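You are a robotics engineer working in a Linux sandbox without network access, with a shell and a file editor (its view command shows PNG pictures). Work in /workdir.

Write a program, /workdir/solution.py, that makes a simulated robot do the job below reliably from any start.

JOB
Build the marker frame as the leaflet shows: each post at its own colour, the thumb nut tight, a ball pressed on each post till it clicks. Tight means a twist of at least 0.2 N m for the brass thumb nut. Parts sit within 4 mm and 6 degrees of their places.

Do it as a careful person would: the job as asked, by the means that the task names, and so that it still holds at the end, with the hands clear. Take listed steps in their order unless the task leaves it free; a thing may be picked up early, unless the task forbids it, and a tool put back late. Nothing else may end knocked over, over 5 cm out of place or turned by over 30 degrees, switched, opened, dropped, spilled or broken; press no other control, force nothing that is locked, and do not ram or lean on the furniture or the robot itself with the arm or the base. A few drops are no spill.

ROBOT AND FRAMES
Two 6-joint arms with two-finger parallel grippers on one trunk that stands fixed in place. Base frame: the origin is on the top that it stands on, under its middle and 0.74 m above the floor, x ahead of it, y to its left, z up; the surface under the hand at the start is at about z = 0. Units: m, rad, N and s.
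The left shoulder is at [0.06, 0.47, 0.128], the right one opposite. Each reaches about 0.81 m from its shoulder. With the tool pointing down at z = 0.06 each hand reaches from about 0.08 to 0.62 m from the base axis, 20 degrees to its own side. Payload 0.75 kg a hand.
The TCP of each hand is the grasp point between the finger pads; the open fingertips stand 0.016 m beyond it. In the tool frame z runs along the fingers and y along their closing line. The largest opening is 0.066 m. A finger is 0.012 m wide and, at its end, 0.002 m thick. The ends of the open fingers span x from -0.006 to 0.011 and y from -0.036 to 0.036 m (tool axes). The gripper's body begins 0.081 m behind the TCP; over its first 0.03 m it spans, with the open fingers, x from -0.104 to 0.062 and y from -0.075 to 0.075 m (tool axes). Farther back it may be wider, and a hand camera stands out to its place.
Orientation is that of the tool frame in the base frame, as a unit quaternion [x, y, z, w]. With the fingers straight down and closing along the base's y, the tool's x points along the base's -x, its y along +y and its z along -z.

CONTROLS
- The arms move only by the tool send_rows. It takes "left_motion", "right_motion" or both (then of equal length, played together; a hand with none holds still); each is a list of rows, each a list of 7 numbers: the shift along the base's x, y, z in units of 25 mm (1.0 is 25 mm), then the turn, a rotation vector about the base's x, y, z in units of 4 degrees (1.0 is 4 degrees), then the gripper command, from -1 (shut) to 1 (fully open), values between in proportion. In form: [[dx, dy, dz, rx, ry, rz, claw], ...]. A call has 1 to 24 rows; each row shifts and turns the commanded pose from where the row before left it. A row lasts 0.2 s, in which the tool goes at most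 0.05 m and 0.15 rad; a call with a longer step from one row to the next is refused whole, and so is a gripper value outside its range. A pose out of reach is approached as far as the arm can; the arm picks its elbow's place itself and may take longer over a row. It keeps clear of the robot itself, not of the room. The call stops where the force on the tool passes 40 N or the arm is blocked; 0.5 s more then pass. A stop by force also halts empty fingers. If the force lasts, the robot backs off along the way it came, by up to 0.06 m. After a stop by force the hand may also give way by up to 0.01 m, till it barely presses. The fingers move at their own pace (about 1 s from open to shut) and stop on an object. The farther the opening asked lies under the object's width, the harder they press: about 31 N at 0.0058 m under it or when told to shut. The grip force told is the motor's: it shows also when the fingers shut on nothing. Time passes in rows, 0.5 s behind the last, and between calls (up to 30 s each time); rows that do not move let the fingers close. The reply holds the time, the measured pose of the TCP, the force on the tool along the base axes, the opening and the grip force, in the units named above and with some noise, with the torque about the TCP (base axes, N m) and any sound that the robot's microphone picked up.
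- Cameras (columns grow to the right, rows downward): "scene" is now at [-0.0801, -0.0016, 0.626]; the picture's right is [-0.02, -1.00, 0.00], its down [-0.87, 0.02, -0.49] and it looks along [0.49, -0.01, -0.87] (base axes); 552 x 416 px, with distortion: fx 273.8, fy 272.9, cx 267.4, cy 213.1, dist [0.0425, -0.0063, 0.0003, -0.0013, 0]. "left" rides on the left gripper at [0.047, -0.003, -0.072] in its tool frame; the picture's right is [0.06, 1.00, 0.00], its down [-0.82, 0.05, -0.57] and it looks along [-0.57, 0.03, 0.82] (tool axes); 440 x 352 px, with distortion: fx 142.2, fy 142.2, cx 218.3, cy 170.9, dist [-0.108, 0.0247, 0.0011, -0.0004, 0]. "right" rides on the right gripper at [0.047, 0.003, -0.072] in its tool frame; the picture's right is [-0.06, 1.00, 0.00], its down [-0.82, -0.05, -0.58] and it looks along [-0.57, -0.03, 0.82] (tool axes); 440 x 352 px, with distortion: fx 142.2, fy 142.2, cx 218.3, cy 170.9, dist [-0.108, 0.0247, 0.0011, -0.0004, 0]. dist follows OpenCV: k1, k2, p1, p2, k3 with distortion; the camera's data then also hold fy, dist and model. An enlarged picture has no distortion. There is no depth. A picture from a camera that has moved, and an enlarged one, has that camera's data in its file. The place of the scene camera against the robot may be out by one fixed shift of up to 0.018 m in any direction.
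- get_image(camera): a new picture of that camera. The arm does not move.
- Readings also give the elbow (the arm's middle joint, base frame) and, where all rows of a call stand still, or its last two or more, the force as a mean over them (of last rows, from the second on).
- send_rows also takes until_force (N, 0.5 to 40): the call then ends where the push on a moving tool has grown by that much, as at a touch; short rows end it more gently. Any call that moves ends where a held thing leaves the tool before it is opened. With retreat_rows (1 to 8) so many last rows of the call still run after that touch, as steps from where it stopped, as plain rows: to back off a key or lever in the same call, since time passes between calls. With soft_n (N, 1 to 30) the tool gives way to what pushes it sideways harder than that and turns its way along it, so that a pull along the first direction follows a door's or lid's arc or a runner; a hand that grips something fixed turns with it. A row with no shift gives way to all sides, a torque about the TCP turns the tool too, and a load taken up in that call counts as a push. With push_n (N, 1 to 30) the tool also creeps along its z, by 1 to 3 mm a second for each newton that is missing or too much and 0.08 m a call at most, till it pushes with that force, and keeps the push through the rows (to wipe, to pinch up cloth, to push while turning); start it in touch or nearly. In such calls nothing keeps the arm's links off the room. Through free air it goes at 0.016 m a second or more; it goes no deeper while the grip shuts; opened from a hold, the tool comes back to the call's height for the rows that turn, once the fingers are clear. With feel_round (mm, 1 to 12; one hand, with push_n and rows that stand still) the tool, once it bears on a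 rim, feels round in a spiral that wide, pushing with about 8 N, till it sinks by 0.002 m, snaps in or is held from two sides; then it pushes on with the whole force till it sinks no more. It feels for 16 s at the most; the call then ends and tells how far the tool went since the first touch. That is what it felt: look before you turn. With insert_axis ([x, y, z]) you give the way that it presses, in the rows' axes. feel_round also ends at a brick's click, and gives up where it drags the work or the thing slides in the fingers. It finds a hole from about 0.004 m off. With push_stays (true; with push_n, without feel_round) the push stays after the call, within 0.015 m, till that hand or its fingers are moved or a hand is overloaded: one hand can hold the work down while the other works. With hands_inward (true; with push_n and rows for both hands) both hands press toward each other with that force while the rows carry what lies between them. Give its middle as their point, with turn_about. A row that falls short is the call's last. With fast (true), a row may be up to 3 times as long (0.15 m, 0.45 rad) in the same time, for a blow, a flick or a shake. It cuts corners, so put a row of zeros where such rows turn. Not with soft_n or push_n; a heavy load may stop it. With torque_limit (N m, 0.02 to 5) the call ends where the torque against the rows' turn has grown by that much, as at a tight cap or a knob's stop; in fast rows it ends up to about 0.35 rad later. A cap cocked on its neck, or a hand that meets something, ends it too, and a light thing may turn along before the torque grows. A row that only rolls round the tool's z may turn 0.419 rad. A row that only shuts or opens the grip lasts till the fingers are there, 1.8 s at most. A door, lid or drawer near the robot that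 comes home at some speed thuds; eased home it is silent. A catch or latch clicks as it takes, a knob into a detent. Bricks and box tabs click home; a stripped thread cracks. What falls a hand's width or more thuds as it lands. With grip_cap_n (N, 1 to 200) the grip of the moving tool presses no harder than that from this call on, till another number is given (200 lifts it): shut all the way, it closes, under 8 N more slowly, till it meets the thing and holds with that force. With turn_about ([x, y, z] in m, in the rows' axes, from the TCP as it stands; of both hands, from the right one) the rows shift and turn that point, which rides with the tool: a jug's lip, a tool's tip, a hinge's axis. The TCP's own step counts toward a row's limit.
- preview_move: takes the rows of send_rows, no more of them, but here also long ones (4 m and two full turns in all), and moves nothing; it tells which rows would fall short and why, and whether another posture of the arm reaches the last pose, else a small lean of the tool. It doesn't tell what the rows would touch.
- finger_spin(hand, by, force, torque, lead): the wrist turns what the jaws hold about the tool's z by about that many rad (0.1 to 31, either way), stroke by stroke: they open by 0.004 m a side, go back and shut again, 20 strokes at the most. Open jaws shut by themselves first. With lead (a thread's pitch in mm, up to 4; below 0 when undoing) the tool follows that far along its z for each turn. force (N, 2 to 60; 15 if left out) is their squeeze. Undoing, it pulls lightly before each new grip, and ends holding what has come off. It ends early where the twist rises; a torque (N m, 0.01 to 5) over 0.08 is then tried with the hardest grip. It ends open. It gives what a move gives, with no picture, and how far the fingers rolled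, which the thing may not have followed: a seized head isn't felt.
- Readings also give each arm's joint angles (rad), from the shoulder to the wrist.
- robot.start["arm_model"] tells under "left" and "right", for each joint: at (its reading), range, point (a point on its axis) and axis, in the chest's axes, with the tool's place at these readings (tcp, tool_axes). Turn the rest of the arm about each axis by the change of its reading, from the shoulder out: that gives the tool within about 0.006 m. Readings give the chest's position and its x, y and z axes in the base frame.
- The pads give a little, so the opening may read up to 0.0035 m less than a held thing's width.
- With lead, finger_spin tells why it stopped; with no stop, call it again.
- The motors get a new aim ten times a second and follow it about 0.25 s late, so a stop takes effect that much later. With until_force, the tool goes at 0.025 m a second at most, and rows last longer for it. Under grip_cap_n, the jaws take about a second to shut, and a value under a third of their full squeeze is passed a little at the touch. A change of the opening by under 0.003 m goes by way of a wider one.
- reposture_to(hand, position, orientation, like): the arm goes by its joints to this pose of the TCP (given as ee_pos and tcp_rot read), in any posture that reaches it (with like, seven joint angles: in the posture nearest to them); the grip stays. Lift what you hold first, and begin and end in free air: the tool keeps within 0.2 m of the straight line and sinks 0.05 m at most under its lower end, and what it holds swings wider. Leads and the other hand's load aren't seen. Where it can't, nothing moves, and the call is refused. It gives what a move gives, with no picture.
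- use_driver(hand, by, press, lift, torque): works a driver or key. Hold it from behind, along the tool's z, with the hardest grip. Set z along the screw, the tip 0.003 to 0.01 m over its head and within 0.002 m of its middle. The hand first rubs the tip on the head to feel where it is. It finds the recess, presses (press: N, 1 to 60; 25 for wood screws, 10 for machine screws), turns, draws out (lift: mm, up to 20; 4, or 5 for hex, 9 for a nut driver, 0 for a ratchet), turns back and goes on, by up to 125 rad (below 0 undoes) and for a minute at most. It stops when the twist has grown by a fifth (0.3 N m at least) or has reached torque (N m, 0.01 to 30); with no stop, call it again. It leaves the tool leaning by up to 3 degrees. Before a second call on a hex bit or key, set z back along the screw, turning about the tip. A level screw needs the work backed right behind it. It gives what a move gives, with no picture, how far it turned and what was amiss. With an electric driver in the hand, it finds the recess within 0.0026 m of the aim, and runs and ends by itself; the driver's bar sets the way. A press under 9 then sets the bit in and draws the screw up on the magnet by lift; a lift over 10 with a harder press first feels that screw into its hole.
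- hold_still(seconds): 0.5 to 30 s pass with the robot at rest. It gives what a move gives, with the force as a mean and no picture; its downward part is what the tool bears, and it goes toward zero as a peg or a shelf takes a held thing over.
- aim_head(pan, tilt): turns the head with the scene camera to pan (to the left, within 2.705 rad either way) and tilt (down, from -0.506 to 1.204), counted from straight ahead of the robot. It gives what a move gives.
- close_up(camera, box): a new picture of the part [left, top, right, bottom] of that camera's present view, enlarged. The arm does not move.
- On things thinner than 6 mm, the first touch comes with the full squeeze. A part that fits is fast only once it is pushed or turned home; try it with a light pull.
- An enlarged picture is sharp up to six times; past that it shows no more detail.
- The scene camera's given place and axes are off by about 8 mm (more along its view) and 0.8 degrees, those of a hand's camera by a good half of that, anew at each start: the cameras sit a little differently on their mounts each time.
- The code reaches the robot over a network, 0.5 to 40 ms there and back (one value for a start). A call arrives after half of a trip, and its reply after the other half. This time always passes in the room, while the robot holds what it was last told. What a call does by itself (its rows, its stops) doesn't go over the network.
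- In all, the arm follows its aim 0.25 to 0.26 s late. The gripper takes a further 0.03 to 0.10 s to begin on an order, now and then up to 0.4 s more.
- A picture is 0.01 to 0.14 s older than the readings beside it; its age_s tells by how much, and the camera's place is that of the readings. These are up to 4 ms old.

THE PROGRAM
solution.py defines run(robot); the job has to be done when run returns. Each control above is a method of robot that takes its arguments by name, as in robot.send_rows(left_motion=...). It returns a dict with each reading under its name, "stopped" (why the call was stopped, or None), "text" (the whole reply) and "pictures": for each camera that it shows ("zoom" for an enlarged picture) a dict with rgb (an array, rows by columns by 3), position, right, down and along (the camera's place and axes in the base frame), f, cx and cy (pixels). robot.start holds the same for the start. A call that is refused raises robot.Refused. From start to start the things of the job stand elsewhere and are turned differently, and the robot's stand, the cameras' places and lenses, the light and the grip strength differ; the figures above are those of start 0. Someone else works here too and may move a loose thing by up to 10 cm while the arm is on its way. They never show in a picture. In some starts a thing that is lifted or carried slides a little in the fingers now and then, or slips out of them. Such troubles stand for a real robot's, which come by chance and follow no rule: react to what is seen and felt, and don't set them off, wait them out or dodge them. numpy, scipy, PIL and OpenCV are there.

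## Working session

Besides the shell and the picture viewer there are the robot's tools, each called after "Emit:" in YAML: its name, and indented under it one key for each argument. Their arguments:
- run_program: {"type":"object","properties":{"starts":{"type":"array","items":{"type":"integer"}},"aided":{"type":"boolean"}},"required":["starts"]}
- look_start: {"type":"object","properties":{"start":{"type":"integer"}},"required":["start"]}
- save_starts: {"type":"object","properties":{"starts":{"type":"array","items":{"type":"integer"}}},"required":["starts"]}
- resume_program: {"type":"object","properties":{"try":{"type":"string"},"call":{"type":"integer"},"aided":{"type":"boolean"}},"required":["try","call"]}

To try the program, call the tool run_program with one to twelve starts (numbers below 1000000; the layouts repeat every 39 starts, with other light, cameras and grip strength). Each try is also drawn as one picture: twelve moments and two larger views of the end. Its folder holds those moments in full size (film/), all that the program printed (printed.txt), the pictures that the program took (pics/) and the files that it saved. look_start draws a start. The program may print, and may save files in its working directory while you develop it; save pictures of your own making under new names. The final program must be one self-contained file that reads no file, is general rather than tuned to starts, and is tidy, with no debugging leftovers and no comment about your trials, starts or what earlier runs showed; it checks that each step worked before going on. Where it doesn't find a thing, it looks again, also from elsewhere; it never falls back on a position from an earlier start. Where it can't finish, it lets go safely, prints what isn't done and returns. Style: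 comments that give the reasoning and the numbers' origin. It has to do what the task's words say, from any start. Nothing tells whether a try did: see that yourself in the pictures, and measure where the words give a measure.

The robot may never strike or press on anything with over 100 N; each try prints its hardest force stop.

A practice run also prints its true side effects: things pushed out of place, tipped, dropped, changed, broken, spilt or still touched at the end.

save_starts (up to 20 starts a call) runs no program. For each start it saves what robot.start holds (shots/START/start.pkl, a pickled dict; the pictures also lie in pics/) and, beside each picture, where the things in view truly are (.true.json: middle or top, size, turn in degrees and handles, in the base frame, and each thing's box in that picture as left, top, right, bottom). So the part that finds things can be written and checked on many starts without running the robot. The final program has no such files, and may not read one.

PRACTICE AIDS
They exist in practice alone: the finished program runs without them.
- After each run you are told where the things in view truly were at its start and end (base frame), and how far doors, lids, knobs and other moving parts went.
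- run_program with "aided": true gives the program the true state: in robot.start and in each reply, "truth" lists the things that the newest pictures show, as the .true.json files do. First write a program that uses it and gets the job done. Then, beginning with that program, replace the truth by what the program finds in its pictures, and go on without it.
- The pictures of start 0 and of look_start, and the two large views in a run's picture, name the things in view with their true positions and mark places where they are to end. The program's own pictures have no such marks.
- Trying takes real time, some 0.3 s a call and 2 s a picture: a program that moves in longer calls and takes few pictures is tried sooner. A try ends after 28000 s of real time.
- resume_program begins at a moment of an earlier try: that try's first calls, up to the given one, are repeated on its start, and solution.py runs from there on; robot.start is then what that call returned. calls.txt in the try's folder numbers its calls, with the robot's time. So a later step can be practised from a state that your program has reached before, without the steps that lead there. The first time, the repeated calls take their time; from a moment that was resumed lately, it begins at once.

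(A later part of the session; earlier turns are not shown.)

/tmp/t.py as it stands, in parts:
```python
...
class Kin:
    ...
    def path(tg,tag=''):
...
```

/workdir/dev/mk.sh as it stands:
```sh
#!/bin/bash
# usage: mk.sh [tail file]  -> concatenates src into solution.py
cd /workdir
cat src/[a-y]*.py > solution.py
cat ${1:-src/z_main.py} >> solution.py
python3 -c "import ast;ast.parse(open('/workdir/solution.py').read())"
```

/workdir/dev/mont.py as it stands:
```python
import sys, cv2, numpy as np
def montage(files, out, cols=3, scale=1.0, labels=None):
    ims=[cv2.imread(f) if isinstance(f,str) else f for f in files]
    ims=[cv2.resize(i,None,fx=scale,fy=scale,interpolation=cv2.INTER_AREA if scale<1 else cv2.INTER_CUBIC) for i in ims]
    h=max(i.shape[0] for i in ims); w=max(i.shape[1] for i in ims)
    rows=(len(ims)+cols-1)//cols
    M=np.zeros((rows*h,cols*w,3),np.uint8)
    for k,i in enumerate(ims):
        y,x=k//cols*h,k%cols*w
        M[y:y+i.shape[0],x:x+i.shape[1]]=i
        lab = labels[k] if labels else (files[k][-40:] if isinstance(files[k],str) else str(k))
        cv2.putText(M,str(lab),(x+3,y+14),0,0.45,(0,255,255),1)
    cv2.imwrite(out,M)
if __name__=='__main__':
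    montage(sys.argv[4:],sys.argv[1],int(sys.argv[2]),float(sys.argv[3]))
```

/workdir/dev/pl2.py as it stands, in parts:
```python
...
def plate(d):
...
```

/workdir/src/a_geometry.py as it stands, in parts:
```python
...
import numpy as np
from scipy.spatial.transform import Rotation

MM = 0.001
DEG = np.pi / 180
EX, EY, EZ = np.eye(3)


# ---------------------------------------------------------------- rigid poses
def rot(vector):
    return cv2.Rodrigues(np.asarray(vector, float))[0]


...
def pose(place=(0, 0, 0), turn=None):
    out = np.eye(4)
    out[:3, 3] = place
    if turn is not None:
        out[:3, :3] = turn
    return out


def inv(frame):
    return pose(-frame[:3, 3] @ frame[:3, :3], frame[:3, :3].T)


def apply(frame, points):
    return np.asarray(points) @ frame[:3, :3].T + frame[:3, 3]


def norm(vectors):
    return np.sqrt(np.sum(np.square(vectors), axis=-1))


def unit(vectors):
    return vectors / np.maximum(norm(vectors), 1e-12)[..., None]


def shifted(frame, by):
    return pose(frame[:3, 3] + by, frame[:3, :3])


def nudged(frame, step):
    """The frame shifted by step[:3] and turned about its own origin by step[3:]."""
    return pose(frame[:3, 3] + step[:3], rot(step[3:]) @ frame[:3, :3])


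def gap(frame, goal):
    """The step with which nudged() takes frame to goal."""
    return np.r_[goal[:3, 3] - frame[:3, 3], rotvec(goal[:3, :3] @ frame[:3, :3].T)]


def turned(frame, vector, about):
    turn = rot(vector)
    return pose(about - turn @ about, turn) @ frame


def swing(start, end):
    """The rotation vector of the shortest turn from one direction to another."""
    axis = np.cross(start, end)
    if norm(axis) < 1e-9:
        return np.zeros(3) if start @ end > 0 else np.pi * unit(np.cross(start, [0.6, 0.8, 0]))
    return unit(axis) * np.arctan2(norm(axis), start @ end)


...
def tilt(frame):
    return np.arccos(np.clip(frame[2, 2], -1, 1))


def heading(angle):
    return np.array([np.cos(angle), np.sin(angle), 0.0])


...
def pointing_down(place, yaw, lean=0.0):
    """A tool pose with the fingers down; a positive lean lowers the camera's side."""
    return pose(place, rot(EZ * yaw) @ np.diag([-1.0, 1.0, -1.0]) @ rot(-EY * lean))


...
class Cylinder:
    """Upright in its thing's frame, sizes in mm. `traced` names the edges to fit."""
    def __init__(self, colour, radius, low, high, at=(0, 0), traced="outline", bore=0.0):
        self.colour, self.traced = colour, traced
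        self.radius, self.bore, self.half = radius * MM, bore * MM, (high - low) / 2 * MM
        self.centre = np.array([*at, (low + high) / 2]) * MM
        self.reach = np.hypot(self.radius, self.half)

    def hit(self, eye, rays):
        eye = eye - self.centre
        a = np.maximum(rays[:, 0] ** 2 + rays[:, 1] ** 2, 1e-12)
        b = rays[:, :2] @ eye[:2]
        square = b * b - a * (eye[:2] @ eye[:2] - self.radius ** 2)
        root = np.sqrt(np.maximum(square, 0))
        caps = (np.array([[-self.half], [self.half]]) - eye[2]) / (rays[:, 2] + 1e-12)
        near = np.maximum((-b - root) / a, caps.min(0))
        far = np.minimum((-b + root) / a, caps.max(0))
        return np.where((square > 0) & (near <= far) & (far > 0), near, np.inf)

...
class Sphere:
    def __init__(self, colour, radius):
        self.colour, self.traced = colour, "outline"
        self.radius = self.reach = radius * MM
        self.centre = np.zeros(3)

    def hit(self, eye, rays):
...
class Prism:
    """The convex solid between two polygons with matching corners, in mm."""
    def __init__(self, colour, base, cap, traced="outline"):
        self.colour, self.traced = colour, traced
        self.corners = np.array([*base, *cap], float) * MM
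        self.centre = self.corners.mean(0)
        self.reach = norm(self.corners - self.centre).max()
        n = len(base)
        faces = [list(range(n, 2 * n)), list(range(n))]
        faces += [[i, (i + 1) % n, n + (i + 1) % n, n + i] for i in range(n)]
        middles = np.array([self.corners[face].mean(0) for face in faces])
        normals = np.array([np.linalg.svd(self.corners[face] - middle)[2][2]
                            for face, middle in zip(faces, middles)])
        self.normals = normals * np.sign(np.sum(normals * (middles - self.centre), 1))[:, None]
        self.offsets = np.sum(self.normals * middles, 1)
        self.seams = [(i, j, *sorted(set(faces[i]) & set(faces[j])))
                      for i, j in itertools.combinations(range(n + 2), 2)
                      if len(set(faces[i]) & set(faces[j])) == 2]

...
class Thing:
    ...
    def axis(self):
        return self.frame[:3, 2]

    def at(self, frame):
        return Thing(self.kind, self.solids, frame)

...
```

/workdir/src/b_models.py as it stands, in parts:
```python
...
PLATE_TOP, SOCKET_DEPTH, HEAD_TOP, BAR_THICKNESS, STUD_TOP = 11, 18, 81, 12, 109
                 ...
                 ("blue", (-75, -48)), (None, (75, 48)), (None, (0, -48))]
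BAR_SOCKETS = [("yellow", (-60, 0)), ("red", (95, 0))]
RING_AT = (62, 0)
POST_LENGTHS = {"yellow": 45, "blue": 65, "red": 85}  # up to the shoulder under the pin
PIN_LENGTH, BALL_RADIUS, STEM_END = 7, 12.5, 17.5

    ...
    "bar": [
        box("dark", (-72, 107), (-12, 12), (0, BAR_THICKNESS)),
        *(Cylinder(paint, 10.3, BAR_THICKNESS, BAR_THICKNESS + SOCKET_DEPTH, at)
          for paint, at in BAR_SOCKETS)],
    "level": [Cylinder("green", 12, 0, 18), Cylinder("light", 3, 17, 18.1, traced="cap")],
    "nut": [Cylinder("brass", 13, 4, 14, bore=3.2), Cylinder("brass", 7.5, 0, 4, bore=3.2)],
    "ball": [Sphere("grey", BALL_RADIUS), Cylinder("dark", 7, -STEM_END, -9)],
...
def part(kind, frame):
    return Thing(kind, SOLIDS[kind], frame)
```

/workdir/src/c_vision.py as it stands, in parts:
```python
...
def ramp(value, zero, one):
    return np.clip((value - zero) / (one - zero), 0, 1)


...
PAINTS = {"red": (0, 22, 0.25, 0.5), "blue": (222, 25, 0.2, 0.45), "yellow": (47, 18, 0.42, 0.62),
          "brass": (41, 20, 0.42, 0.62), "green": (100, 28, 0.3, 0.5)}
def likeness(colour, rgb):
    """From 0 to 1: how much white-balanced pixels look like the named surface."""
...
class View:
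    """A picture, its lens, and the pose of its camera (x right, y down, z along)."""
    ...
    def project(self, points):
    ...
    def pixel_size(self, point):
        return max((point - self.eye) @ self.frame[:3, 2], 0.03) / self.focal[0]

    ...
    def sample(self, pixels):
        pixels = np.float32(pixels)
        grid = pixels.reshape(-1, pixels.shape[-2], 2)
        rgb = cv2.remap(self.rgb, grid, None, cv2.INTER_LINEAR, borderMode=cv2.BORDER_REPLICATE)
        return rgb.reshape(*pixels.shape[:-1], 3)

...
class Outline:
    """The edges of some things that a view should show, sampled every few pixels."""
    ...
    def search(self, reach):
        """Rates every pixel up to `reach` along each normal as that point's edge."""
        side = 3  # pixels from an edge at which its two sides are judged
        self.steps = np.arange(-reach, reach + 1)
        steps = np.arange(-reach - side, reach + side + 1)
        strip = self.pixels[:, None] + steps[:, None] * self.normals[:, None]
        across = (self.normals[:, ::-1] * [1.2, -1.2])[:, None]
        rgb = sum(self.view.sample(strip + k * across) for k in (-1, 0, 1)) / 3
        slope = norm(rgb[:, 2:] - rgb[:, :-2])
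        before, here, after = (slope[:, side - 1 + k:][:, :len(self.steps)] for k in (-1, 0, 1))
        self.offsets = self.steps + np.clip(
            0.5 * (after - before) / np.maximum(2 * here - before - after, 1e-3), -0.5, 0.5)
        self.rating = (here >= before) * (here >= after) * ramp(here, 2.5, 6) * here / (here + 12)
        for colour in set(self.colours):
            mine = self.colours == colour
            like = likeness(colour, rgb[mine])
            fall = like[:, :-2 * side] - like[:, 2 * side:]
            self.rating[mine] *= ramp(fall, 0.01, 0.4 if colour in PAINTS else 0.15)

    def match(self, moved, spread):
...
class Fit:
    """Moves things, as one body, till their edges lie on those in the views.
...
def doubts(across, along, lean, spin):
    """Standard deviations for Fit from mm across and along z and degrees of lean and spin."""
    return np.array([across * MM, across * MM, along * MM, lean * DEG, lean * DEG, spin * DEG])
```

```bash
cd /workdir && python3 - <<'E'
import re
s=open('src/b_models.py').read()
s=s.replace('BAR_SOCKETS = [("yellow", (-60, 0)), ("red", (95, 0))]','BAR_SOCKETS = [("yellow", (-58.2, 0)), ("red", (95.8, 0))]')
s=s.replace('{"yellow": 45, "blue": 65, "red": 85}','{"yellow": 46, "blue": 66, "red": 86}').replace('STEM_END = 7, 12.5','STEM_END = 6, 12.5')
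s=s.replace('box("dark", (-72, 107), (-12, 12), (0, BAR_THICKNESS)),','box("dark", (-71, 108.4), (-11.9, 11.9), (0, BAR_THICKNESS)),\n        box("hole", (-5.75, 5.75), (-5.75, 5.75), (6, BAR_THICKNESS + 0.05), "cap"),')
s=s.replace('Cylinder("brass", 13, 4, 14, bore=3.2), Cylinder("brass", 7.5, 0, 4, bore=3.2)','Cylinder("brass", 13, 4, 14, bore=3.4), Cylinder("brass", 7.9, 0, 4, bore=3.4)')
s=s.replace('Cylinder("green", 12, 0, 18)','Cylinder("green", 11.9, 0.5, 17.5)')
s=s.rstrip()+'''


def fingers(opening):
    """Both fingers in the tool's frame: a tapering tip on a thick shank."""
    solids, half = [], opening / 2 / MM
    for side in (1, -1):
        def section(x, y, z):
            return [(x[i], side * (half + y[j]), z) for i, j in ((0, 0), (1, 0), (1, 1), (0, 1))]
        waist = section((-13.35, 14.46), (3.17, 16.46), -16)
        solids += [Prism("dark", section((-1.72, 8.32), (-0.08, 1.5), 16), waist),
                   Prism("dark", waist, section((-26, 26), (3.17, 22), -50), None)]
    return Thing("fingers", solids, pose())


'''
open('src/b_models.py','w').write(s)
s=open('src/c_vision.py').read()
s=s.replace('''        for colour in set(self.colours):
            mine = self.colours == colour
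            like = likeness(colour, rgb[mine])
            fall = like[:, :-2 * side] - like[:, 2 * side:]
            self.rating[mine] *= ramp(fall, 0.01, 0.4 if colour in PAINTS else 0.15)
''','''        self.rating *= np.maximum(self.contrast(rgb[:, :-2 * side], rgb[:, 2 * side:]), 0)

    def contrast(self, inner, outer):
        """From -1 to 1: how much more the inner side has the colour of each point's solid."""
        fall = np.zeros(inner.shape[:2])
        for colour in set(self.colours):
            mine = self.colours == colour
            full = 0.4 if colour in PAINTS else 0.15
            fall[mine] = (likeness(colour, inner[mine]) - likeness(colour, outer[mine])) / full
        return np.clip(fall - 0.05, -1, 1)
''')
s=s.rstrip()+'''


def lattice(reach, step, axes=(EX, EY)):
    """Shifts of up to `reach` mm in steps of `step` mm."""
    ticks = np.arange(-(reach // step), reach // step + 1) * step * MM
    return np.array(list(itertools.product(ticks, repeat=len(axes)))) @ np.array(axes)


def seek(view, thing, reach, step, others=(), axes=(EX, EY)):
    """A coarse search over a lattice of shifts: the best merit, and the thing put there.

    Each outline point adds its contrast less 0.4, so that of two shapes the
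    one wins that explains more edges, and one that claims edges in vain loses.
    """
    outline, shifts = Outline(view, [thing], others, spacing=7), lattice(reach, step, axes)
    if len(outline.points) < 5:
        return -np.inf, thing
    pixels = view.project(outline.points[:, None] + shifts)
    side = outline.normals[:, None] * max(2.0, 0.8 * step * MM / view.pixel_size(thing.place))
    contrast = outline.contrast(view.sample(pixels - side), view.sample(pixels + side))
    merits = np.sum(contrast - 0.4, axis=0) - 10 * norm(shifts)
    return merits.max(), thing.at(shifted(thing.frame, shifts[merits.argmax()]))


'''
open('src/c_vision.py','w').write(s)
E
cat > src/d_arm.py <<'E'
# ------------------------------------------------------------------- the arms

WIDE = 66 * MM
ROW_UNITS = np.array([25 * MM] * 3 + [4 * DEG] * 3)
CRANK = np.arctan2(0.06, 0.3)  # the elbow lies 0.06 m ahead of the 0.3 m upper arm's line
# Friction gives each joint a dead band. These are 85 % of the half widths
# measured by stepping to and fro, in rad; the shoulder's is per metre of reach.
DEAD_BAND = np.array([1.7, 21, 3.4, 1.7, 1.7, 2.5]) * 1e-3


def close_up(robot, camera, view, points, gains):
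    """An enlarged picture that frames the points, as the camera's plain view has them."""
    pixels = np.clip(view.project(points), 0, view.size)
    low, high = pixels.min(0), pixels.max(0)
    size = view.size * np.clip(np.max((high - low) / view.size), 1 / 6, 1)
    corner = np.clip((low + high - size) / 2, 0, view.size - size)
    box = [int(round(edge)) for edge in (*corner, *(corner + size))]
    return View(robot.close_up(camera=camera, box=box)["pictures"]["zoom"], gains)


class Arm:
    """One arm. Poses are true ones: the read joints plus their calibrated offsets."""

    def __init__(self, robot, side):
        self.robot, self.side = robot, side
        model, chest = robot.start["arm_model"][side], np.array(robot.start["chest position"])
        chain = np.array([*model["point"][1::2], model["tcp"]]) + chest
        self.shoulder = chain[0]
        self.upper, self.fore, self.hand = norm(np.diff(chain, axis=0))
        self.limits = np.delete(model["range"], 2, axis=0)
        tool = pose(chain[-1], Rotation.from_matrix(np.transpose(model["tool_axes"])).as_matrix())
        self.joints = self.inverse(tool)
        self.offsets, self.slack = np.zeros(6), np.zeros(6)
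        self.camera = View(robot.start["pictures"][side])
        self.mount = self.told_mount = inv(tool) @ self.camera.frame
        self.gains = 1.0
        self.jaws = self.width = robot.start[side + "_gripper_width"]  # as ordered, and as read
        self.held = None  # a thing in the tool's frame

    def forward(self, joints):
        waist = rot(EZ * joints[0])
        upper = waist @ rot(EY * (joints[1] + CRANK))
        fore = waist @ rot(EY * (joints[1] + joints[2]))
        turn = fore @ rot(EZ * joints[3]) @ rot(EY * joints[4]) @ rot(EZ * joints[5])
        links = self.upper * upper + self.fore * fore + self.hand * turn
        return pose(self.shoulder + links[:, 2], turn)

    def inverse(self, tool):
        """Joint angles with the elbow up; out of reach, the arm comes out straight."""
        wrist = tool[:3, 3] - self.hand * tool[:3, 2] - self.shoulder
        bend = np.arccos(np.clip((wrist @ wrist - self.upper ** 2 - self.fore ** 2)
                                 / (2 * self.upper * self.fore), -1, 1))
        upper = np.arctan2(norm(wrist[:2]), wrist[2]) - np.arctan2(
            self.fore * np.sin(bend), self.upper + self.fore * np.cos(bend))
        waist = np.arctan2(wrist[1], wrist[0])
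        rest = (rot(EZ * waist) @ rot(EY * (upper + bend))).T @ tool[:3, :3]
        return np.array([waist, upper - CRANK, bend + CRANK, np.arctan2(rest[1, 2], rest[0, 2]),
                         tilt(rest), np.arctan2(rest[2, 1], -rest[2, 0])])

    @property
    def tool(self):
        return self.forward(self.joints + self.offsets)

    @property
    def load(self):
        return self.held.at(self.tool @ self.held.frame)

    def band(self, joints):
        reach = norm((self.forward(joints)[:3, 3] - self.shoulder)[:2])
        return DEAD_BAND * [1, min(reach, 0.55), 1, 1, 1, 1]

    def read(self, reply):
        """Takes in a reply. A joint that has moved rests at that end of its dead band."""
        turn = Rotation.from_quat(reply[self.side + "_tcp_rot"]).as_matrix()
        self.joints = self.inverse(pose(reply[self.side + "_ee_pos"], turn))
        self.width = reply[self.side + "_gripper_width"]
        return reply

    def send(self, steps, **options):
        rows = [[*map(float, step / ROW_UNITS), float(2 * self.jaws / WIDE - 1)] for step in steps]
        for first in range(0, len(rows), 24):
            reply = self.read(self.robot.send_rows(
                **{self.side + "_motion": rows[first:first + 24]}, **options))
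            if reply["stopped"]:
                break
        return reply

    def follow(self, path, **options):
        """Plays joint angles, a row each, leading every joint by its dead band."""
        last, aims = self.joints, [self.joints + self.slack]
        for joints in path - self.offsets:
            band = self.band(joints)
            self.slack = np.clip(self.slack + band * (joints - last) / 4e-4, -band, band)
            last = joints
            aims.append(joints + self.slack)
        tools = [self.forward(aim) for aim in aims]
        reply = self.send([gap(a, b) for a, b in zip(tools, tools[1:])], **options)
        self.slack = np.clip(aims[-1] - self.joints, -band, band)
        return reply

    def line(self, start, goal, pace):
        """Joint angles along a straight line, `pace` mm or 5 degrees apart."""
        step = gap(start, goal)
        count = int(max(norm(step[:3]) / (pace * MM), norm(step[3:]) / (5 * DEG))) + 1
        return np.array([self.inverse(nudged(start, step * (i + 1) / count)) for i in range(count)])

    def glide(self, goal, pace=12, within=None, **options):
        """Goes straight to a pose, and corrects till it is `within` so many mm."""
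        reply = self.follow(self.line(self.tool, goal, pace), **options)
        for _ in range(4 if within else 0):
            if reply["stopped"] or norm(gap(self.tool, goal)[:3] * [1, 1, 0.6]) < within * MM:
                break
            reply = self.follow(self.line(self.tool, goal, pace))
        return reply

    def grip(self, opening, **options):
        self.jaws = min(opening, WIDE)
        return self.send([np.zeros(6)], **options)

    def look(self, points):
        self.camera.frame = self.tool @ self.mount
        view = close_up(self.robot, self.side, self.camera, points, self.gains)
        self.joints = self.inverse(view.frame @ inv(self.told_mount))
        view.frame = self.tool @ self.mount
        view.riders = [fingers(self.width).at(inv(self.mount))]
        return view


E
python3 - <<'E'
import sys; sys.path.insert(0,'/workdir/dev')
from lib import *
class R: pass
for s in (0,5,24):
    r=R(); r.start=pickle.load(open(f'/workdir/shots/{s}/start.pkl','rb'))
    for h in ('left','right'):
        a=Arm(r,h); print(a.upper,a.fore,a.hand,np.round(a.joints,3).tolist(),r.start[h+'_joint angles'],a.mount[:3,3]*1000)
t=time.time()
for i in range(1000): T=a.forward(a.joints)
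print(time.time()-t);t=time.time()
for i in range(1000): a.inverse(T)
print(time.time()-t);t=time.time()
for i in range(1000): gap(T,T)
print(time.time()-t)
E
```

```text
0.3058547531100342 0.30001499962501876 0.19972728907187418 [-1.086, 0.546, 0.65, -0.002, 1.961, -1.079] [1.086, 0.548, 0.0, 0.648, 0.002, 1.962, 1.079] [ 47.1   -3.64 -70.64]
0.305877442777332 0.3000086165429253 0.19972128078900353 [0.678, -0.001, 1.449, 0.002, 1.708, 0.674] [0.677, 0.0, 0.0, 1.447, 0.002, 1.709, 0.674] [ 46.95   2.92 -72.27]
0.30584380000255035 0.2999685816881495 0.1997166743163925 [-0.907, 0.302, 1.047, 0.001, 1.805, -0.903] [0.908, 0.304, 0.0, 1.045, 0.0, 1.806, 0.902] [ 46.81  -2.02 -70.38]
0.3058608507148308 0.29998408291107714 0.19972415978043315 [0.872, 0.085, 1.347, 0.004, 1.724, 0.868] [0.873, 0.087, 0.0, 1.346, 0.005, 1.724, 0.867] [ 47.68   3.31 -72.14]
0.305883948581811 0.3000215658915205 0.19971444614749329 [-0.158, -0.299, 1.58, -0.001, 1.872, -0.157] [0.159, -0.298, 0.0, 1.578, 0.002, 1.873, 0.157] [ 47.31  -3.23 -70.26]
0.3058970415025291 0.29997543232738244 0.1998125121207378 [0.001, -0.335, 1.588, -0.002, 1.9, -0.002] [0.002, -0.333, 0.0, 1.587, -0.002, 1.901, -0.003] [ 47.37   3.28 -72.  ]
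0.042989253997802734
0.032002925872802734
0.03447556495666504
```

```bash
cd /workdir/dev && cat > c2.py <<'E'
from lib import *
u=doubts(1,1,1,1)
for run in ('007_start0','005_start2','005_start14'):
    S,log=pickle.load(open(f'../runs/{run}/log.pkl','rb'))
    for h in ('left','right'):
        T=lambda r:pose(r[h+'_ee_pos'],Rotation.from_quat(r[h+'_tcp_rot']).as_matrix())
        M0=inv(T(S))@View(S['pictures'][h]).frame; D=[]
        for e in log:
            if e[0]=='move': r=e[3]
            elif e[2]==h: D.append(gap(T(r),View(e[3]).frame@inv(M0))/u)
        D=np.array(D); print(run,h,M0[:3,3]*1000,len(D),np.median(D,0),D.std(0),np.abs(D).max(0))
E
python3 c2.py
```

```text
007_start0 left [ 47.13  -3.49 -70.38] 16 [ 0.6  -0.49  0.3  -0.04 -0.01  0.  ] [0.36 0.55 0.07 0.07 0.04 0.04] [0.99 1.33 0.41 0.14 0.08 0.08]
007_start0 right [ 47.06   3.05 -72.26] 8 [ 0.39  0.63 -0.18 -0.02  0.04  0.12] [0.09 0.12 0.17 0.03 0.03 0.04] [0.47 0.82 0.45 0.06 0.09 0.17]
005_start2 left [ 47.09  -3.13 -70.97] 18 [ 0.21  0.24 -0.19  0.07  0.   -0.08] [0.4  0.2  0.13 0.09 0.06 0.04] [1.17 0.52 0.42 0.19 0.12 0.14]
005_start2 right [ 47.61   3.17 -71.96] 18 [0.16 0.15 0.03 0.06 0.01 0.01] [0.24 0.13 0.12 0.07 0.07 0.04] [0.59 0.38 0.28 0.17 0.13 0.09]
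005_start14 left [ 47.15  -3.3  -70.68] 18 [ 0.57 -0.03 -0.21 -0.01 -0.04 -0.01] [0.36 0.26 0.19 0.04 0.05 0.04] [0.92 0.67 0.48 0.12 0.16 0.07]
005_start14 right [ 46.97   3.12 -72.27] 18 [-0.06 -0.13 -0.04 -0.01 -0.06  0.02] [0.54 0.27 0.13 0.04 0.07 0.06] [1.28 0.67 0.34 0.1  0.14 0.09]
```

```bash
cd /workdir && python3 - <<'E'
s=open('src/d_arm.py').read()
s=s.replace('''        self.camera.frame = self.tool @ self.mount
        view = close_up(self.robot, self.side, self.camera, points, self.gains)
        self.joints = self.inverse(view.frame @ inv(self.told_mount))
        view.frame = self.tool @ self.mount
''','''        self.read(self.robot.hold_still(seconds=0.5))  # the joints creep just after a move
        self.camera.frame = self.tool @ self.mount
        view = close_up(self.robot, self.side, self.camera, points, self.gains)
        view.frame = self.camera.frame
''').replace('''        """Takes in a reply. A joint that has moved rests at that end of its dead band."""
''','')
open('src/d_arm.py','w').write(s)
s=open('src/a_geometry.py').read()
s=s.replace('''        self.reach = np.hypot(self.radius, self.half)
''','''        self.corners = self.centre + CUBE * [self.radius, self.radius, self.half]
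''').replace('''        self.radius = self.reach = radius * MM
        self.centre = np.zeros(3)
''','''        self.radius, self.centre, self.corners = radius * MM, np.zeros(3), CUBE * radius * MM
''').replace('''        self.reach = norm(self.corners - self.centre).max()
''','').replace('''EX, EY, EZ = np.eye(3)
''','''EX, EY, EZ = np.eye(3)
CUBE = np.array(list(itertools.product((-1, 1), repeat=3)))
''').replace('''    def hit(self, eye, rays):
        eye, rays = apply(inv''','''    def bounds(self, margin=0):
        """The corners of its bounding box, grown by `margin` mm."""
        corners = np.vstack([solid.corners for solid in self.solids])
        corners = np.where(CUBE < 0, corners.min(0), corners.max(0))
        return apply(self.frame, corners + CUBE * margin * MM)

    def hit(self, eye, rays):
        eye, rays = apply(inv''')
open('src/a_geometry.py','w').write(s.rstrip()+'\n\n\n')
E
cat > src/e_planning.py <<'E'
# ------------------------------------------------------------------- planning

def cloud(x, y, z, step):
    """Points that fill a box given in mm."""
    ticks = [np.linspace(a, b, int(np.ceil(abs(b - a) / step)) + 1) for a, b in (x, y, z)]
    return np.array(list(itertools.product(*ticks))) * MM


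def hand_cloud(opening):
    """Points on the hand in the tool's frame. The body's spans are those of its data sheet."""
    half, points = opening / 2 / MM, []
    for z in np.arange(16, -81, -6):
        front, back, thick = (np.interp(z, (-50, -16, 16), sizes)
                              for sizes in ((26, 14.5, 8.3), (-26, -13.4, -1.7), (22, 16.5, 2)))
        points += [cloud((back, front), (side * half, side * (half + thick)), (z, z), 9)
                   for side in (1, -1)]
    return np.vstack([*points,
                      cloud((32, 62), (-15, 15), (-68, -81), 10),  # camera
                      cloud((-35, 35), (-75, 75), (-81, -111), 12),  # rail
                      cloud((-104, 62), (-30, 30), (-81, -111), 12),  # bracket
                      cloud((-45, 45), (-45, 45), (-111, -240), 30)])  # motor and wrist


class Relief:
    """The height of whatever stands on the table, as a map of 2 mm cells.

    The hand always comes and goes vertically, so a pose that clears the map
    can also be approached and left.
    """
    CELL, CORNER, SHAPE = 2 * MM, np.array([-0.2, -0.9]), (450, 900)

    def __init__(self, things, clutter):
        heights = clutter.copy()
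        for thing in things:
            cells = np.array(self.cells(thing.bounds(2)))
            window = tuple(slice(low, high + 1) for low, high in zip(cells.min(1), cells.max(1)))
            ground = self.ground(window)
            eye = np.array([*thing.place[:2], 100.0])  # so far up that the rays are vertical
            tops = eye[2] - thing.hit(eye, unit(ground.reshape(-1, 3) - eye))
            heights[window] = np.maximum(heights[window], tops.reshape(ground.shape[:2]))
        self.bare, self.tight, self.roomy = heights, grown(heights, 1), grown(heights, 6)

    @classmethod
    def ground(cls, window=np.s_[:450, :900]):
        flat = np.moveaxis(np.mgrid[window], 0, -1) * cls.CELL + cls.CORNER
        return np.dstack([flat, np.zeros(flat.shape[:2])])

    @classmethod
    def cells(cls, points):
        cells = np.rint((points[..., :2] - cls.CORNER) / cls.CELL).astype(int)
        return tuple(np.moveaxis(np.clip(cells, 0, np.array(cls.SHAPE) - 1), -1, 0))

    def clearance(self, points):
        """The least height of the points over the map, and over all within 12 mm of them."""
        cells = self.cells(points)
        return (points[:, 2] - self.tight[cells]).min(), (points[:, 2] - self.roomy[cells]).min()

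    def crowding(self, points):
        """A cost for the hand's points being near things; infinite if they touch any."""
        cells = self.cells(points)
        if np.any(points[:, 2] < self.tight[cells]):
            return np.inf
        return 0.3 * np.sqrt(np.sum(points[:, 2] < self.roomy[cells] + 10 * MM))


def grown(image, cells):
    return cv2.dilate(image, cv2.getStructuringElement(cv2.MORPH_ELLIPSE, (2 * cells + 1,) * 2))


def strain(arm, tool):
    """A cost for a pose near the arm's limits or its singular postures; infinite beyond them."""
    joints = arm.inverse(tool) - arm.offsets
    low = np.maximum(arm.limits[:, 0] + 0.1, [-2.2, -1.2, 0.55, -1.9, 0.35, -3])
    high = np.minimum(arm.limits[:, 1] - 0.1, [2.2, 1.2, 2.8, 1.9, 3, 3])
    room = np.minimum(joints - low, high - joints)
    if room.min() < 0:
        return np.inf
    return np.sum(ramp(room, 0.4, 0) ** 2) * 2 + 0.5 * joints[3] ** 2 + 0.03 * joints[5] ** 2


def sweep(arm, start, end):
    """Joint angles between two postures, at most 30 mm and 0.1 rad of the tool apart."""
    tools = [arm.forward(joints) for joints in np.linspace(start, end, 9)]
    steps = np.array([gap(a, b) for a, b in zip(tools, tools[1:])])
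    count = int(8 * max(norm(steps[:, :3]).max() / (30 * MM), norm(steps[:, 3:]).max() / 0.1)) + 1
    return np.linspace(start, end, count + 1)[1:]


def raised(arm, tool, height):
    """The pose lifted to a height, and drawn toward the shoulder if that is out of reach."""
    tool = shifted(tool, EZ * max(height - tool[2, 3], 0))
    wrist = tool[:3, 3] - arm.hand * tool[:3, 2] - arm.shoulder
    most = np.sqrt(max((0.983 * (arm.upper + arm.fore)) ** 2 - wrist[2] ** 2, 0.01))
    return shifted(tool, -unit(wrist * [1, 1, 0]) * max(norm(wrist[:2]) - most, 0))


def tucked(arm, waist):
    """The posture with the hand 0.25 m out and 0.25 m up, above everything on the table."""
    return arm.inverse(pointing_down(arm.shoulder * [1, 1, 0] + 0.25 * (heading(waist) + EZ), waist))


def travel(arm, goal, relief):
    """Up, across and down to a pose, no higher than it takes to pass 20 mm over everything."""
    points = hand_cloud(max(arm.jaws, arm.width))
    if arm.held:
        points = np.vstack([points, arm.held.bounds(8), arm.held.place])
    start = arm.tool
    for height in np.arange(max(start[2, 3], goal[2, 3]), 0.26, 15 * MM).tolist() + [None]:
        first, last = (raised(arm, end, height or 0.22) for end in (start, goal))
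        stops = [arm.inverse(first), arm.inverse(last)]
        # A wide swing at full reach would pass over what stands beside the job.
        if height is None or stops[0][0] * stops[1][0] < 0:
            stops[1:1] = [tucked(arm, stop[0]) for stop in stops]
        across = np.vstack([sweep(arm, a, b) for a, b in zip(stops, stops[1:])])
        fine = np.vstack([np.linspace(a, b, 4) for a, b in zip([stops[0], *across], across)])
        if min(relief.clearance(apply(arm.forward(joints), points))[1] for joints in fine) > 20 * MM:
            break
    reply = arm.follow(np.vstack([arm.line(start, first, 20), across, arm.line(last, goal, 20)]))
    if not reply["stopped"] and norm(gap(arm.tool, goal)[:3]) > 3 * MM:
        reply = arm.glide(goal)
    return reply


def park(arm, relief):
    """Swings the arm out to its own side, clear of the job and of the head's view."""
    goal = arm.forward(tucked(arm, np.sign(arm.shoulder[1]) * 1.1))
    if norm(gap(arm.tool, goal)) > 0.1:
        travel(arm, goal, relief)


# For each kind: the width across the jaws and the spots in its frame at which
# it may be pinched (mm), and the lean that gives the camera the best sight of it.
GRIPS = {"level": (24, [(0, 0, 14), (0, 0, 9)], 10),
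         "ball": (25, [(0, 0, 0)], 20),
         "nut": (26, [(0, 0, 9), (0, 0, 6)], 0),
         "bar": (24, [(19, 0, 8)], 5),  # at its centre of weight
         **{paint: (10, [(0, 0, 32)], 10) for paint in POST_LENGTHS}}
JAW_ROOM = 14 * MM  # by so much the jaws are wider than a thing while they come and go
PAD = np.array([2.5, 0, 10.5]) * MM  # the spot between the pads that a thing is pinched at


def pinching(tool, thing, spot, pad=PAD):
    """The pose nearest to `tool` whose pads close on the spot, square to the thing's axis."""
    closing = tool[:3, 1]
    if thing.kind == "bar":
        square = thing.frame[:3, 1] * np.sign(closing @ thing.frame[:3, 1])
    else:
        square = unit(closing - (closing @ thing.axis) * thing.axis)
    turn = rot(swing(closing, square)) @ tool[:3, :3]
    return pose(apply(thing.frame, np.multiply(spot, MM)) - turn @ pad, turn)


E
cat > src/f_calibration.py <<'E'
# ---------------------------------------------------------------- calibration

def find_mount(arm):
    """Where the camera sits on the hand, from how it sees the fingertips."""
    view = arm.look(apply(arm.tool, CUBE * [25, 52, 20] * MM))
    view.frame, view.riders = arm.told_mount, []
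    hand = fingers(arm.width)
    for reach, step in ((18, 2), (3, 0.75)):
        _, hand = seek(view, hand, reach, step, axes=view.frame[:3, :3].T)
    fit = Fit([view], [hand], doubts(1.5, 1.5, 0.4, 0.4))
    if fit.support > 0.5:
        arm.mount = inv(fit.frame) @ arm.told_mount
    return fit.support > 0.5


def viewpoints(arm, target):
    """Four different postures from which the hand points at a target, 0.2 m or more up."""
    way = (target - arm.shoulder) * [1, 1, 0]
    ahead, far = unit(way), min(norm(way) - 0.06, 0.52)
    for reach, aside, height, spin in ((np.clip(far - 0.2, 0.22, 0.4), 0, 0.26, 0),
                                       (far, 0.09, 0.2, 50), (far, -0.09, 0.2, -50),
                                       (far - 0.04, 0, 0.19, 0)):
        place = arm.shoulder * [1, 1, 0] + reach * ahead + aside * np.cross(EZ, ahead) + height * EZ
        tool = pointing_down(place, np.arctan2(way[1], way[0]) - spin * DEG)
        yield turned(tool, 0.85 * swing(-EZ, unit(target - place)), place)


def calibrate(sightings, mounts, plate):
    """Finds the joint offsets, camera mounts and plate pose that explain all sightings.

    A sighting is (arm, read joints, the plate's pose in the camera's frame). The
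    plate lies flat on the table, which ties down the heights and the tilts.
    """
    arms = list(mounts)
    # How far each unknown may be off: the plate's x, y and heading as the head
    # saw it, then per arm six joints and the mount as the fingertips gave it.
    scale = np.r_[12 * MM, 12 * MM, DEG, np.tile(np.r_[[2 * DEG] * 6, doubts(0.3, 0.3, 0.4, 0.4)], len(arms))]

    def misfit(state):
        shift, spin, rest = np.split(state * scale, [2, 3])
        frame = nudged(plate.frame, np.r_[shift, 0, 0, 0, spin])
        for arm, (offsets, mount) in zip(arms, rest.reshape(-1, 2, 6)):
            arm.offsets, arm.mount = offsets, nudged(pose(), mount) @ mounts[arm]
        misses = [gap(frame, arm.forward(joints + arm.offsets) @ arm.mount @ seen)
                  for arm, joints, seen in sightings]
        return np.r_[state, np.ravel(misses / doubts(0.5, 0.5, 0.2, 0.15))], frame

    state = least_squares(lambda state: misfit(state)[0], np.zeros(len(scale)), loss="soft_l1", f_scale=3).x
    return plate.at(misfit(state)[1])


E
sed -i 's/^from scipy.spatial.transform/from scipy.optimize import least_squares\nfrom scipy.spatial.transform/' src/a_geometry.py
cat > dev/t1.py <<'E'
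import pickle,time
np.set_printoptions(precision=2,suppress=True,linewidth=200)
U=doubts(1,1,1,1)
NAMES={'bubble level':'level','long red post':'red','marker ball':'ball','brass thumb nut':'nut','cross bar':'bar','medium blue post':'blue','short yellow post':'yellow','marker plate':'plate'}
MID={'level':9,'red':46,'blue':36,'yellow':26,'ball':-2.5,'nut':7,'bar':15,'plate':55}
def truth(T):
    out=[]
    for t in T:
        k=NAMES[t['name']]; R=rot(EZ*t['yaw']*DEG)
        out.append(part(k,pose(t['centre']-R@(MID[k]*MM*EZ+(k=='bar')*.0187*EX),R))); out[-1].tilt=t['tilt']
    return out
def run(robot):
    log=[]
    arms=[Arm(robot,s) for s in ('left','right')]
    things=truth(robot.start['truth']); plate=things[0]
    clutter=np.zeros(Relief.SHAPE,np.float32); relief=Relief(things,clutter)
    for a in arms: park(a,relief)
    S=[];mounts={}; p0=plate
    for a in arms[::-1]:
        for i,T in enumerate(viewpoints(a,plate.place+.03*EZ)):
            r=travel(a,T,relief); T0=a.tool
            if not i: print('mount',find_mount(a),gap(a.told_mount,a.mount)/U); mounts[a]=a.mount
            v=a.look(plate.bounds(25 if i==0 else 0)); print('miss',gap(T,T0)/U,'creep',gap(T0,a.tool)/U,r['stopped'],r['time'],'%.2f'%strain(a,T))
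            t=time.time()
            m,g=seek(v,plate,48,4); f=Fit([v],[g],doubts(4,12,3,3)); f=Fit([v],[g.at(f.frame)],doubts(4,8,3,3))
            print('  merit %.1f sup %.2f n %d'%(m,f.support,f.count),gap(plate.frame,f.frame)/U)
            log.append((v,f.frame))
            if f.support>.5: S.append((a,a.joints,inv(v.frame)@f.frame)); plate=calibrate(S,mounts,p0)
        if a is arms[1]: park(a,relief)
    for a,j,seen in S: print(gap(plate.frame,a.forward(j+a.offsets)@a.mount@seen)/U)
    for a in arms: print(a.offsets/DEG,gap(mounts[a],a.mount)/U)
    print(gap(p0.frame,plate.frame)/U)
    pickle.dump([(v.rgb.astype(np.uint8),v.frame,v.focal,v.middle,F) for v,F in log],open('views.pkl','wb'))
    pickle.dump(({a.side:(a.offsets,a.mount) for a in arms},plate.frame),open('cal.pkl','wb'))
E
dev/mk.sh dev/t1.py
```

```text
(no output)
```

Emit:
run_program:
  starts: [0,24]
  aided: true

```text
start 0: the program ran to its end; ended at 79 s after 43 calls; force stops 0; side effects: none; picture: runs/008_start0/film.png
truly, at the start (base frame, m): marker plate middle [0.311, 0.036, 0.055], turned -5.0 degrees; bubble level middle [0.412, 0.227, 0.009], turned 167.0 degrees; cross bar middle [0.394, -0.27, 0.015], turned 84.0 degrees; medium blue post middle [0.188, 0.253, 0.04], turned -74.0 degrees; short yellow post middle [0.175, 0.296, 0.03], turned -74.0 degrees; long red post middle [0.287, 0.234, 0.05], turned -74.0 degrees; medium blue post middle [0.274, 0.277, 0.04], turned -74.0 degrees; short yellow post middle [0.2, 0.209, 0.03], turned -74.0 degrees; long red post middle [0.262, 0.321, 0.05], turned -74.0 degrees; brass thumb nut middle [0.242, -0.372, 0.007], turned -90.0 degrees; marker ball middle [0.102, -0.083, 0.015], turned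 171.0 degrees; marker ball middle [0.133, -0.221, 0.015], turned -135.0 degrees; marker ball middle [0.223, -0.296, 0.025], turned -156.0 degrees; marker ball middle [0.198, -0.071, 0.015], turned -87.0 degrees; marker ball middle [0.272, -0.226, 0.025], turned -113.0 degrees; marker ball middle [0.28, -0.309, 0.025], turned 69.0 degrees
truly, at the end (base frame, m): marker plate middle [0.311, 0.036, 0.055], turned -5.0 degrees; cross bar middle [0.394, -0.27, 0.015], turned 84.0 degrees; medium blue post middle [0.188, 0.253, 0.04], turned -74.0 degrees; short yellow post middle [0.175, 0.296, 0.03], turned -74.0 degrees; long red post middle [0.287, 0.234, 0.05], turned -74.0 degrees; medium blue post middle [0.274, 0.277, 0.04], turned -74.0 degrees; short yellow post middle [0.2, 0.209, 0.03], turned -74.0 degrees; long red post middle [0.262, 0.321, 0.05], turned -74.0 degrees; brass thumb nut middle [0.242, -0.372, 0.007], turned -90.0 degrees; marker ball middle [0.102, -0.083, 0.015], turned 171.0 degrees; marker ball middle [0.133, -0.221, 0.015], turned -135.0 degrees; marker ball middle [0.223, -0.296, 0.025], turned -156.0 degrees; marker ball middle [0.198, -0.071, 0.015], turned -87.0 degrees; marker ball middle [0.272, -0.226, 0.025], turned -113.0 degrees; marker ball middle [0.28, -0.309, 0.025], turned 69.0 degrees; post block middle [0.236, 0.246, 0.009], turned -74.0 degrees
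mount True [ 3.82 -0.3  -5.11  0.14  0.    0.23]
miss [-0.91  0.09 -0.9  -0.23  0.08 -0.13] creep [-0.1 -0.2 -0.3 -0.   0.   0. ] None 23.5 0.00
  merit -17.8 sup 0.96 n 318 [-15.52   5.82   6.37   2.39   3.97  -1.47]
miss [-0.07  0.22  0.56  0.01 -0.43 -0.04] creep [ 0.  -0.1  0.1 -0.   0.  -0. ] None 30.2 0.13
  merit 115.5 sup 0.93 n 353 [ 1.81 -1.17 -2.19 -0.6   0.72  0.27]
miss [ 2.5  -0.64 -9.47 -0.62  1.44 -0.46] creep [ 0.1   0.8  -0.46  0.07 -0.37  0.16] None 37.2 0.19
  merit 77.1 sup 0.85 n 311 [-0.15 -0.56 -2.2  -0.08  0.33 -0.26]
miss [-0.46 -0.61 -1.56 -1.73 -0.55 -0.18] creep [-0.   -0.08 -0.16 -0.06 -0.17  0.07] None 41.5 0.00
  merit 125.9 sup 0.96 n 350 [ 0.33 -0.23  0.27 -0.14  0.01  0.1 ]
mount True [ 0.63  1.19 -7.73  0.2   0.05 -0.44]
miss [-0.06  1.13 -3.6   0.17 -0.01 -0.03] creep [-0.1 -0.2  0.4  0.  -0.   0. ] None 60.1 0.02
  merit -47.6 sup 0.92 n 286 [10.32 -5.16 16.55 -2.45 -0.23  2.7 ]
miss [-0.2  -0.86 -1.91 -0.04  1.11  0.15] creep [-0.01 -0.   -0.4   0.01  0.04  0.16] None 66.1 0.17
  merit 123.8 sup 0.88 n 351 [-6.14  0.87 -6.14  1.84 -0.14  0.24]
miss [ 1.45 -0.64 -2.31  0.62 -0.42  0.18] creep [-0.   0.1  0.1 -0.   0.  -0. ] None 73.2 0.19
  merit 149.0 sup 0.96 n 389 [-0.52 -0.37  0.54  0.14  0.09 -0.35]
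miss [ 0.88  0.87 -0.51 -0.21  0.42 -0.12] creep [-0.48 -0.08 -0.61  0.    0.03  0.16] None 78.4 0.00
  merit 124.8 sup 0.92 n 319 [-0.17 -0.16  0.29 -0.06  0.14 -0.08]
[-0.13 -0.08  0.3   0.08  0.16  0.02]
[-0.07 -0.04  0.39 -0.19  0.19  0.09]
[-0.01  0.14 -0.59  0.08  0.29 -0.13]
[ 0.21 -0.23  0.18 -0.09  0.04  0.09]
[ 0.17  0.36  0.2  -0.03  0.16 -0.02]
[-0.03 -0.07 -0.25 -0.01  0.11  0.16]
[-0.02  0.02  0.14  0.21  0.07 -0.15]
[-0.13 -0.1   0.21 -0.05  0.11 -0.07]
[ 0.84  0.49 -0.14 -1.49  2.1   3.74] [ 0.2   0.24  0.23  0.14 -0.13  0.13]
[ 1.53  0.35  0.38 -3.86 -0.31 -0.48] [-0.02  0.56  0.11  0.33  0.03 -0.02]
[-3.35 -1.18  0.    0.    0.    0.2 ]

start 24: the program ran to its end; ended at 79 s after 43 calls; force stops 0; side effects: none; picture: runs/008_start24/film.png
truly, at the start (base frame, m): marker plate middle [0.204, 0.24, 0.055], turned -78.0 degrees; bubble level middle [0.256, 0.592, 0.009], turned -103.0 degrees; cross bar middle [0.443, -0.07, 0.015], turned 102.0 degrees; medium blue post middle [0.239, 0.476, 0.04], turned -91.0 degrees; short yellow post middle [0.239, 0.521, 0.03], turned -91.0 degrees; long red post middle [0.328, 0.429, 0.05], turned -91.0 degrees; medium blue post middle [0.329, 0.474, 0.04], turned -91.0 degrees; short yellow post middle [0.238, 0.431, 0.03], turned -91.0 degrees; long red post middle [0.329, 0.519, 0.05], turned -91.0 degrees; brass thumb nut middle [0.099, -0.035, 0.007], turned -56.0 degrees; marker ball middle [0.008, 0.136, 0.015], turned 100.0 degrees; marker ball middle [0.153, 0.023, 0.015], turned -30.0 degrees; marker ball middle [0.162, -0.087, 0.015], turned -54.0 degrees; marker ball middle [0.25, 0.06, 0.025], turned 90.0 degrees; marker ball middle [0.27, 0.0, 0.025], turned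 -90.0 degrees; marker ball middle [0.299, -0.084, 0.025], turned -52.0 degrees
truly, at the end (base frame, m): marker plate middle [0.204, 0.24, 0.055], turned -78.0 degrees; bubble level middle [0.256, 0.592, 0.009], turned -103.0 degrees; cross bar middle [0.443, -0.07, 0.015], turned 102.0 degrees; medium blue post middle [0.239, 0.476, 0.04], turned -91.0 degrees; short yellow post middle [0.239, 0.521, 0.03], turned -91.0 degrees; long red post middle [0.328, 0.429, 0.05], turned -91.0 degrees; medium blue post middle [0.329, 0.474, 0.04], turned -91.0 degrees; short yellow post middle [0.238, 0.431, 0.03], turned -91.0 degrees; long red post middle [0.329, 0.519, 0.05], turned -91.0 degrees; brass thumb nut middle [0.099, -0.035, 0.007], turned -56.0 degrees; marker ball middle [0.008, 0.136, 0.015], turned 100.0 degrees; marker ball middle [0.153, 0.023, 0.015], turned -30.0 degrees; marker ball middle [0.162, -0.087, 0.015], turned -54.0 degrees; marker ball middle [0.25, 0.06, 0.025], turned 90.0 degrees; marker ball middle [0.27, 0.0, 0.025], turned -90.0 degrees; marker ball middle [0.299, -0.084, 0.025], turned -52.0 degrees
mount False [0. 0. 0. 0. 0. 0.]
miss [ 0.74 -2.03  0.8   0.59 -0.2   0.13] creep [-0.    0.3   0.    0.08  0.07  0.04] None 18.5 0.22
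  merit -73.5 sup 0.17 n 53 [-16.47   7.62 -16.05  -6.74  -0.91   2.63]
miss [-1.87  0.48 -3.   -0.17 -0.36  0.12] creep [-0.1  0.1 -0.  -0.   0.  -0. ] None 29.4 0.32
  merit -46.7 sup 0.89 n 354 [26.77 -8.31  8.98 -2.19 -4.79  0.66]
miss [ 1.39 -0.19  1.97 -0.08  0.13  0.02] creep [-0.01  0.08  0.2   0.05 -0.14 -0.06] None 36.3 0.29
  merit 60.7 sup 0.79 n 300 [-15.59  -3.95  -4.89  -0.67   1.72   2.2 ]
miss [-1.83  0.76 -2.25 -0.27 -0.33 -0.02] creep [ 0.05 -0.12  0.02  0.12  0.09 -0.05] None 41.1 1.29
  merit 100.4 sup 0.81 n 323 [ 1.76 -1.45 -1.8   0.2  -0.   -0.22]
mount True [ 1.7  -6.02 -5.81 -0.11  0.02 -0.08]
miss [ 0.65  0.12 -0.7   0.27 -0.16 -0.07] creep [-0.2  0.2 -0.3 -0.  -0.   0. ] None 58.6 0.00
  merit 12.3 sup 0.86 n 271 [14.16 -8.19  6.29  0.08 -4.04 -1.39]
miss [-0.38  1.13  1.94 -0.28  0.7   0.26] creep [ 0.34 -0.   -1.52 -0.09  0.18 -0.28] None 64.7 0.18
  merit 91.0 sup 0.85 n 300 [-0.14 -0.71  0.45  0.01 -0.19  0.14]
miss [ 0.48 -1.53  0.43  1.57 -0.03 -0.27] creep [-0.  -0.   0.1  0.   0.  -0. ] None 72.3 0.25
  merit 121.2 sup 0.93 n 353 [ 1.04 -0.26 -1.12  0.19  0.39 -0.4 ]
miss [-0.14 -0.38  0.31 -0.26  0.03 -0.  ] creep [ 0.21  0.09 -0.44  0.24 -0.12 -0.04] None 77.7 0.49
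  merit 100.0 sup 0.90 n 336 [-0.34  2.26 -1.15  0.39  0.21 -0.01]
[-0.52  1.19  0.68 -0.23  0.05  0.05]
[-0.4  -0.1   0.13  0.42  0.18  0.08]
[ 1.13 -0.73 -1.09  0.32 -0.02 -0.15]
[ 0.4  -0.46  0.64  0.02 -0.26  0.11]
[-0.23 -0.33  0.64 -0.   -0.01  0.19]
[ 0.04 -0.59 -0.22  0.04  0.15 -0.27]
[-0.23  1.73 -0.65  0.22  0.14 -0.01]
[ 2.16 -0.27  0.58 -3.    1.89 -0.46] [ 0.24  0.27  0.34  0.15 -0.17 -0.02]
[ 0.12 -0.91  1.37  3.1  -3.83  1.42] [-0.48  0.52 -0.19  0.53  0.24  0.06]
[-3.61 -0.14  0.    0.    0.    1.09]
```

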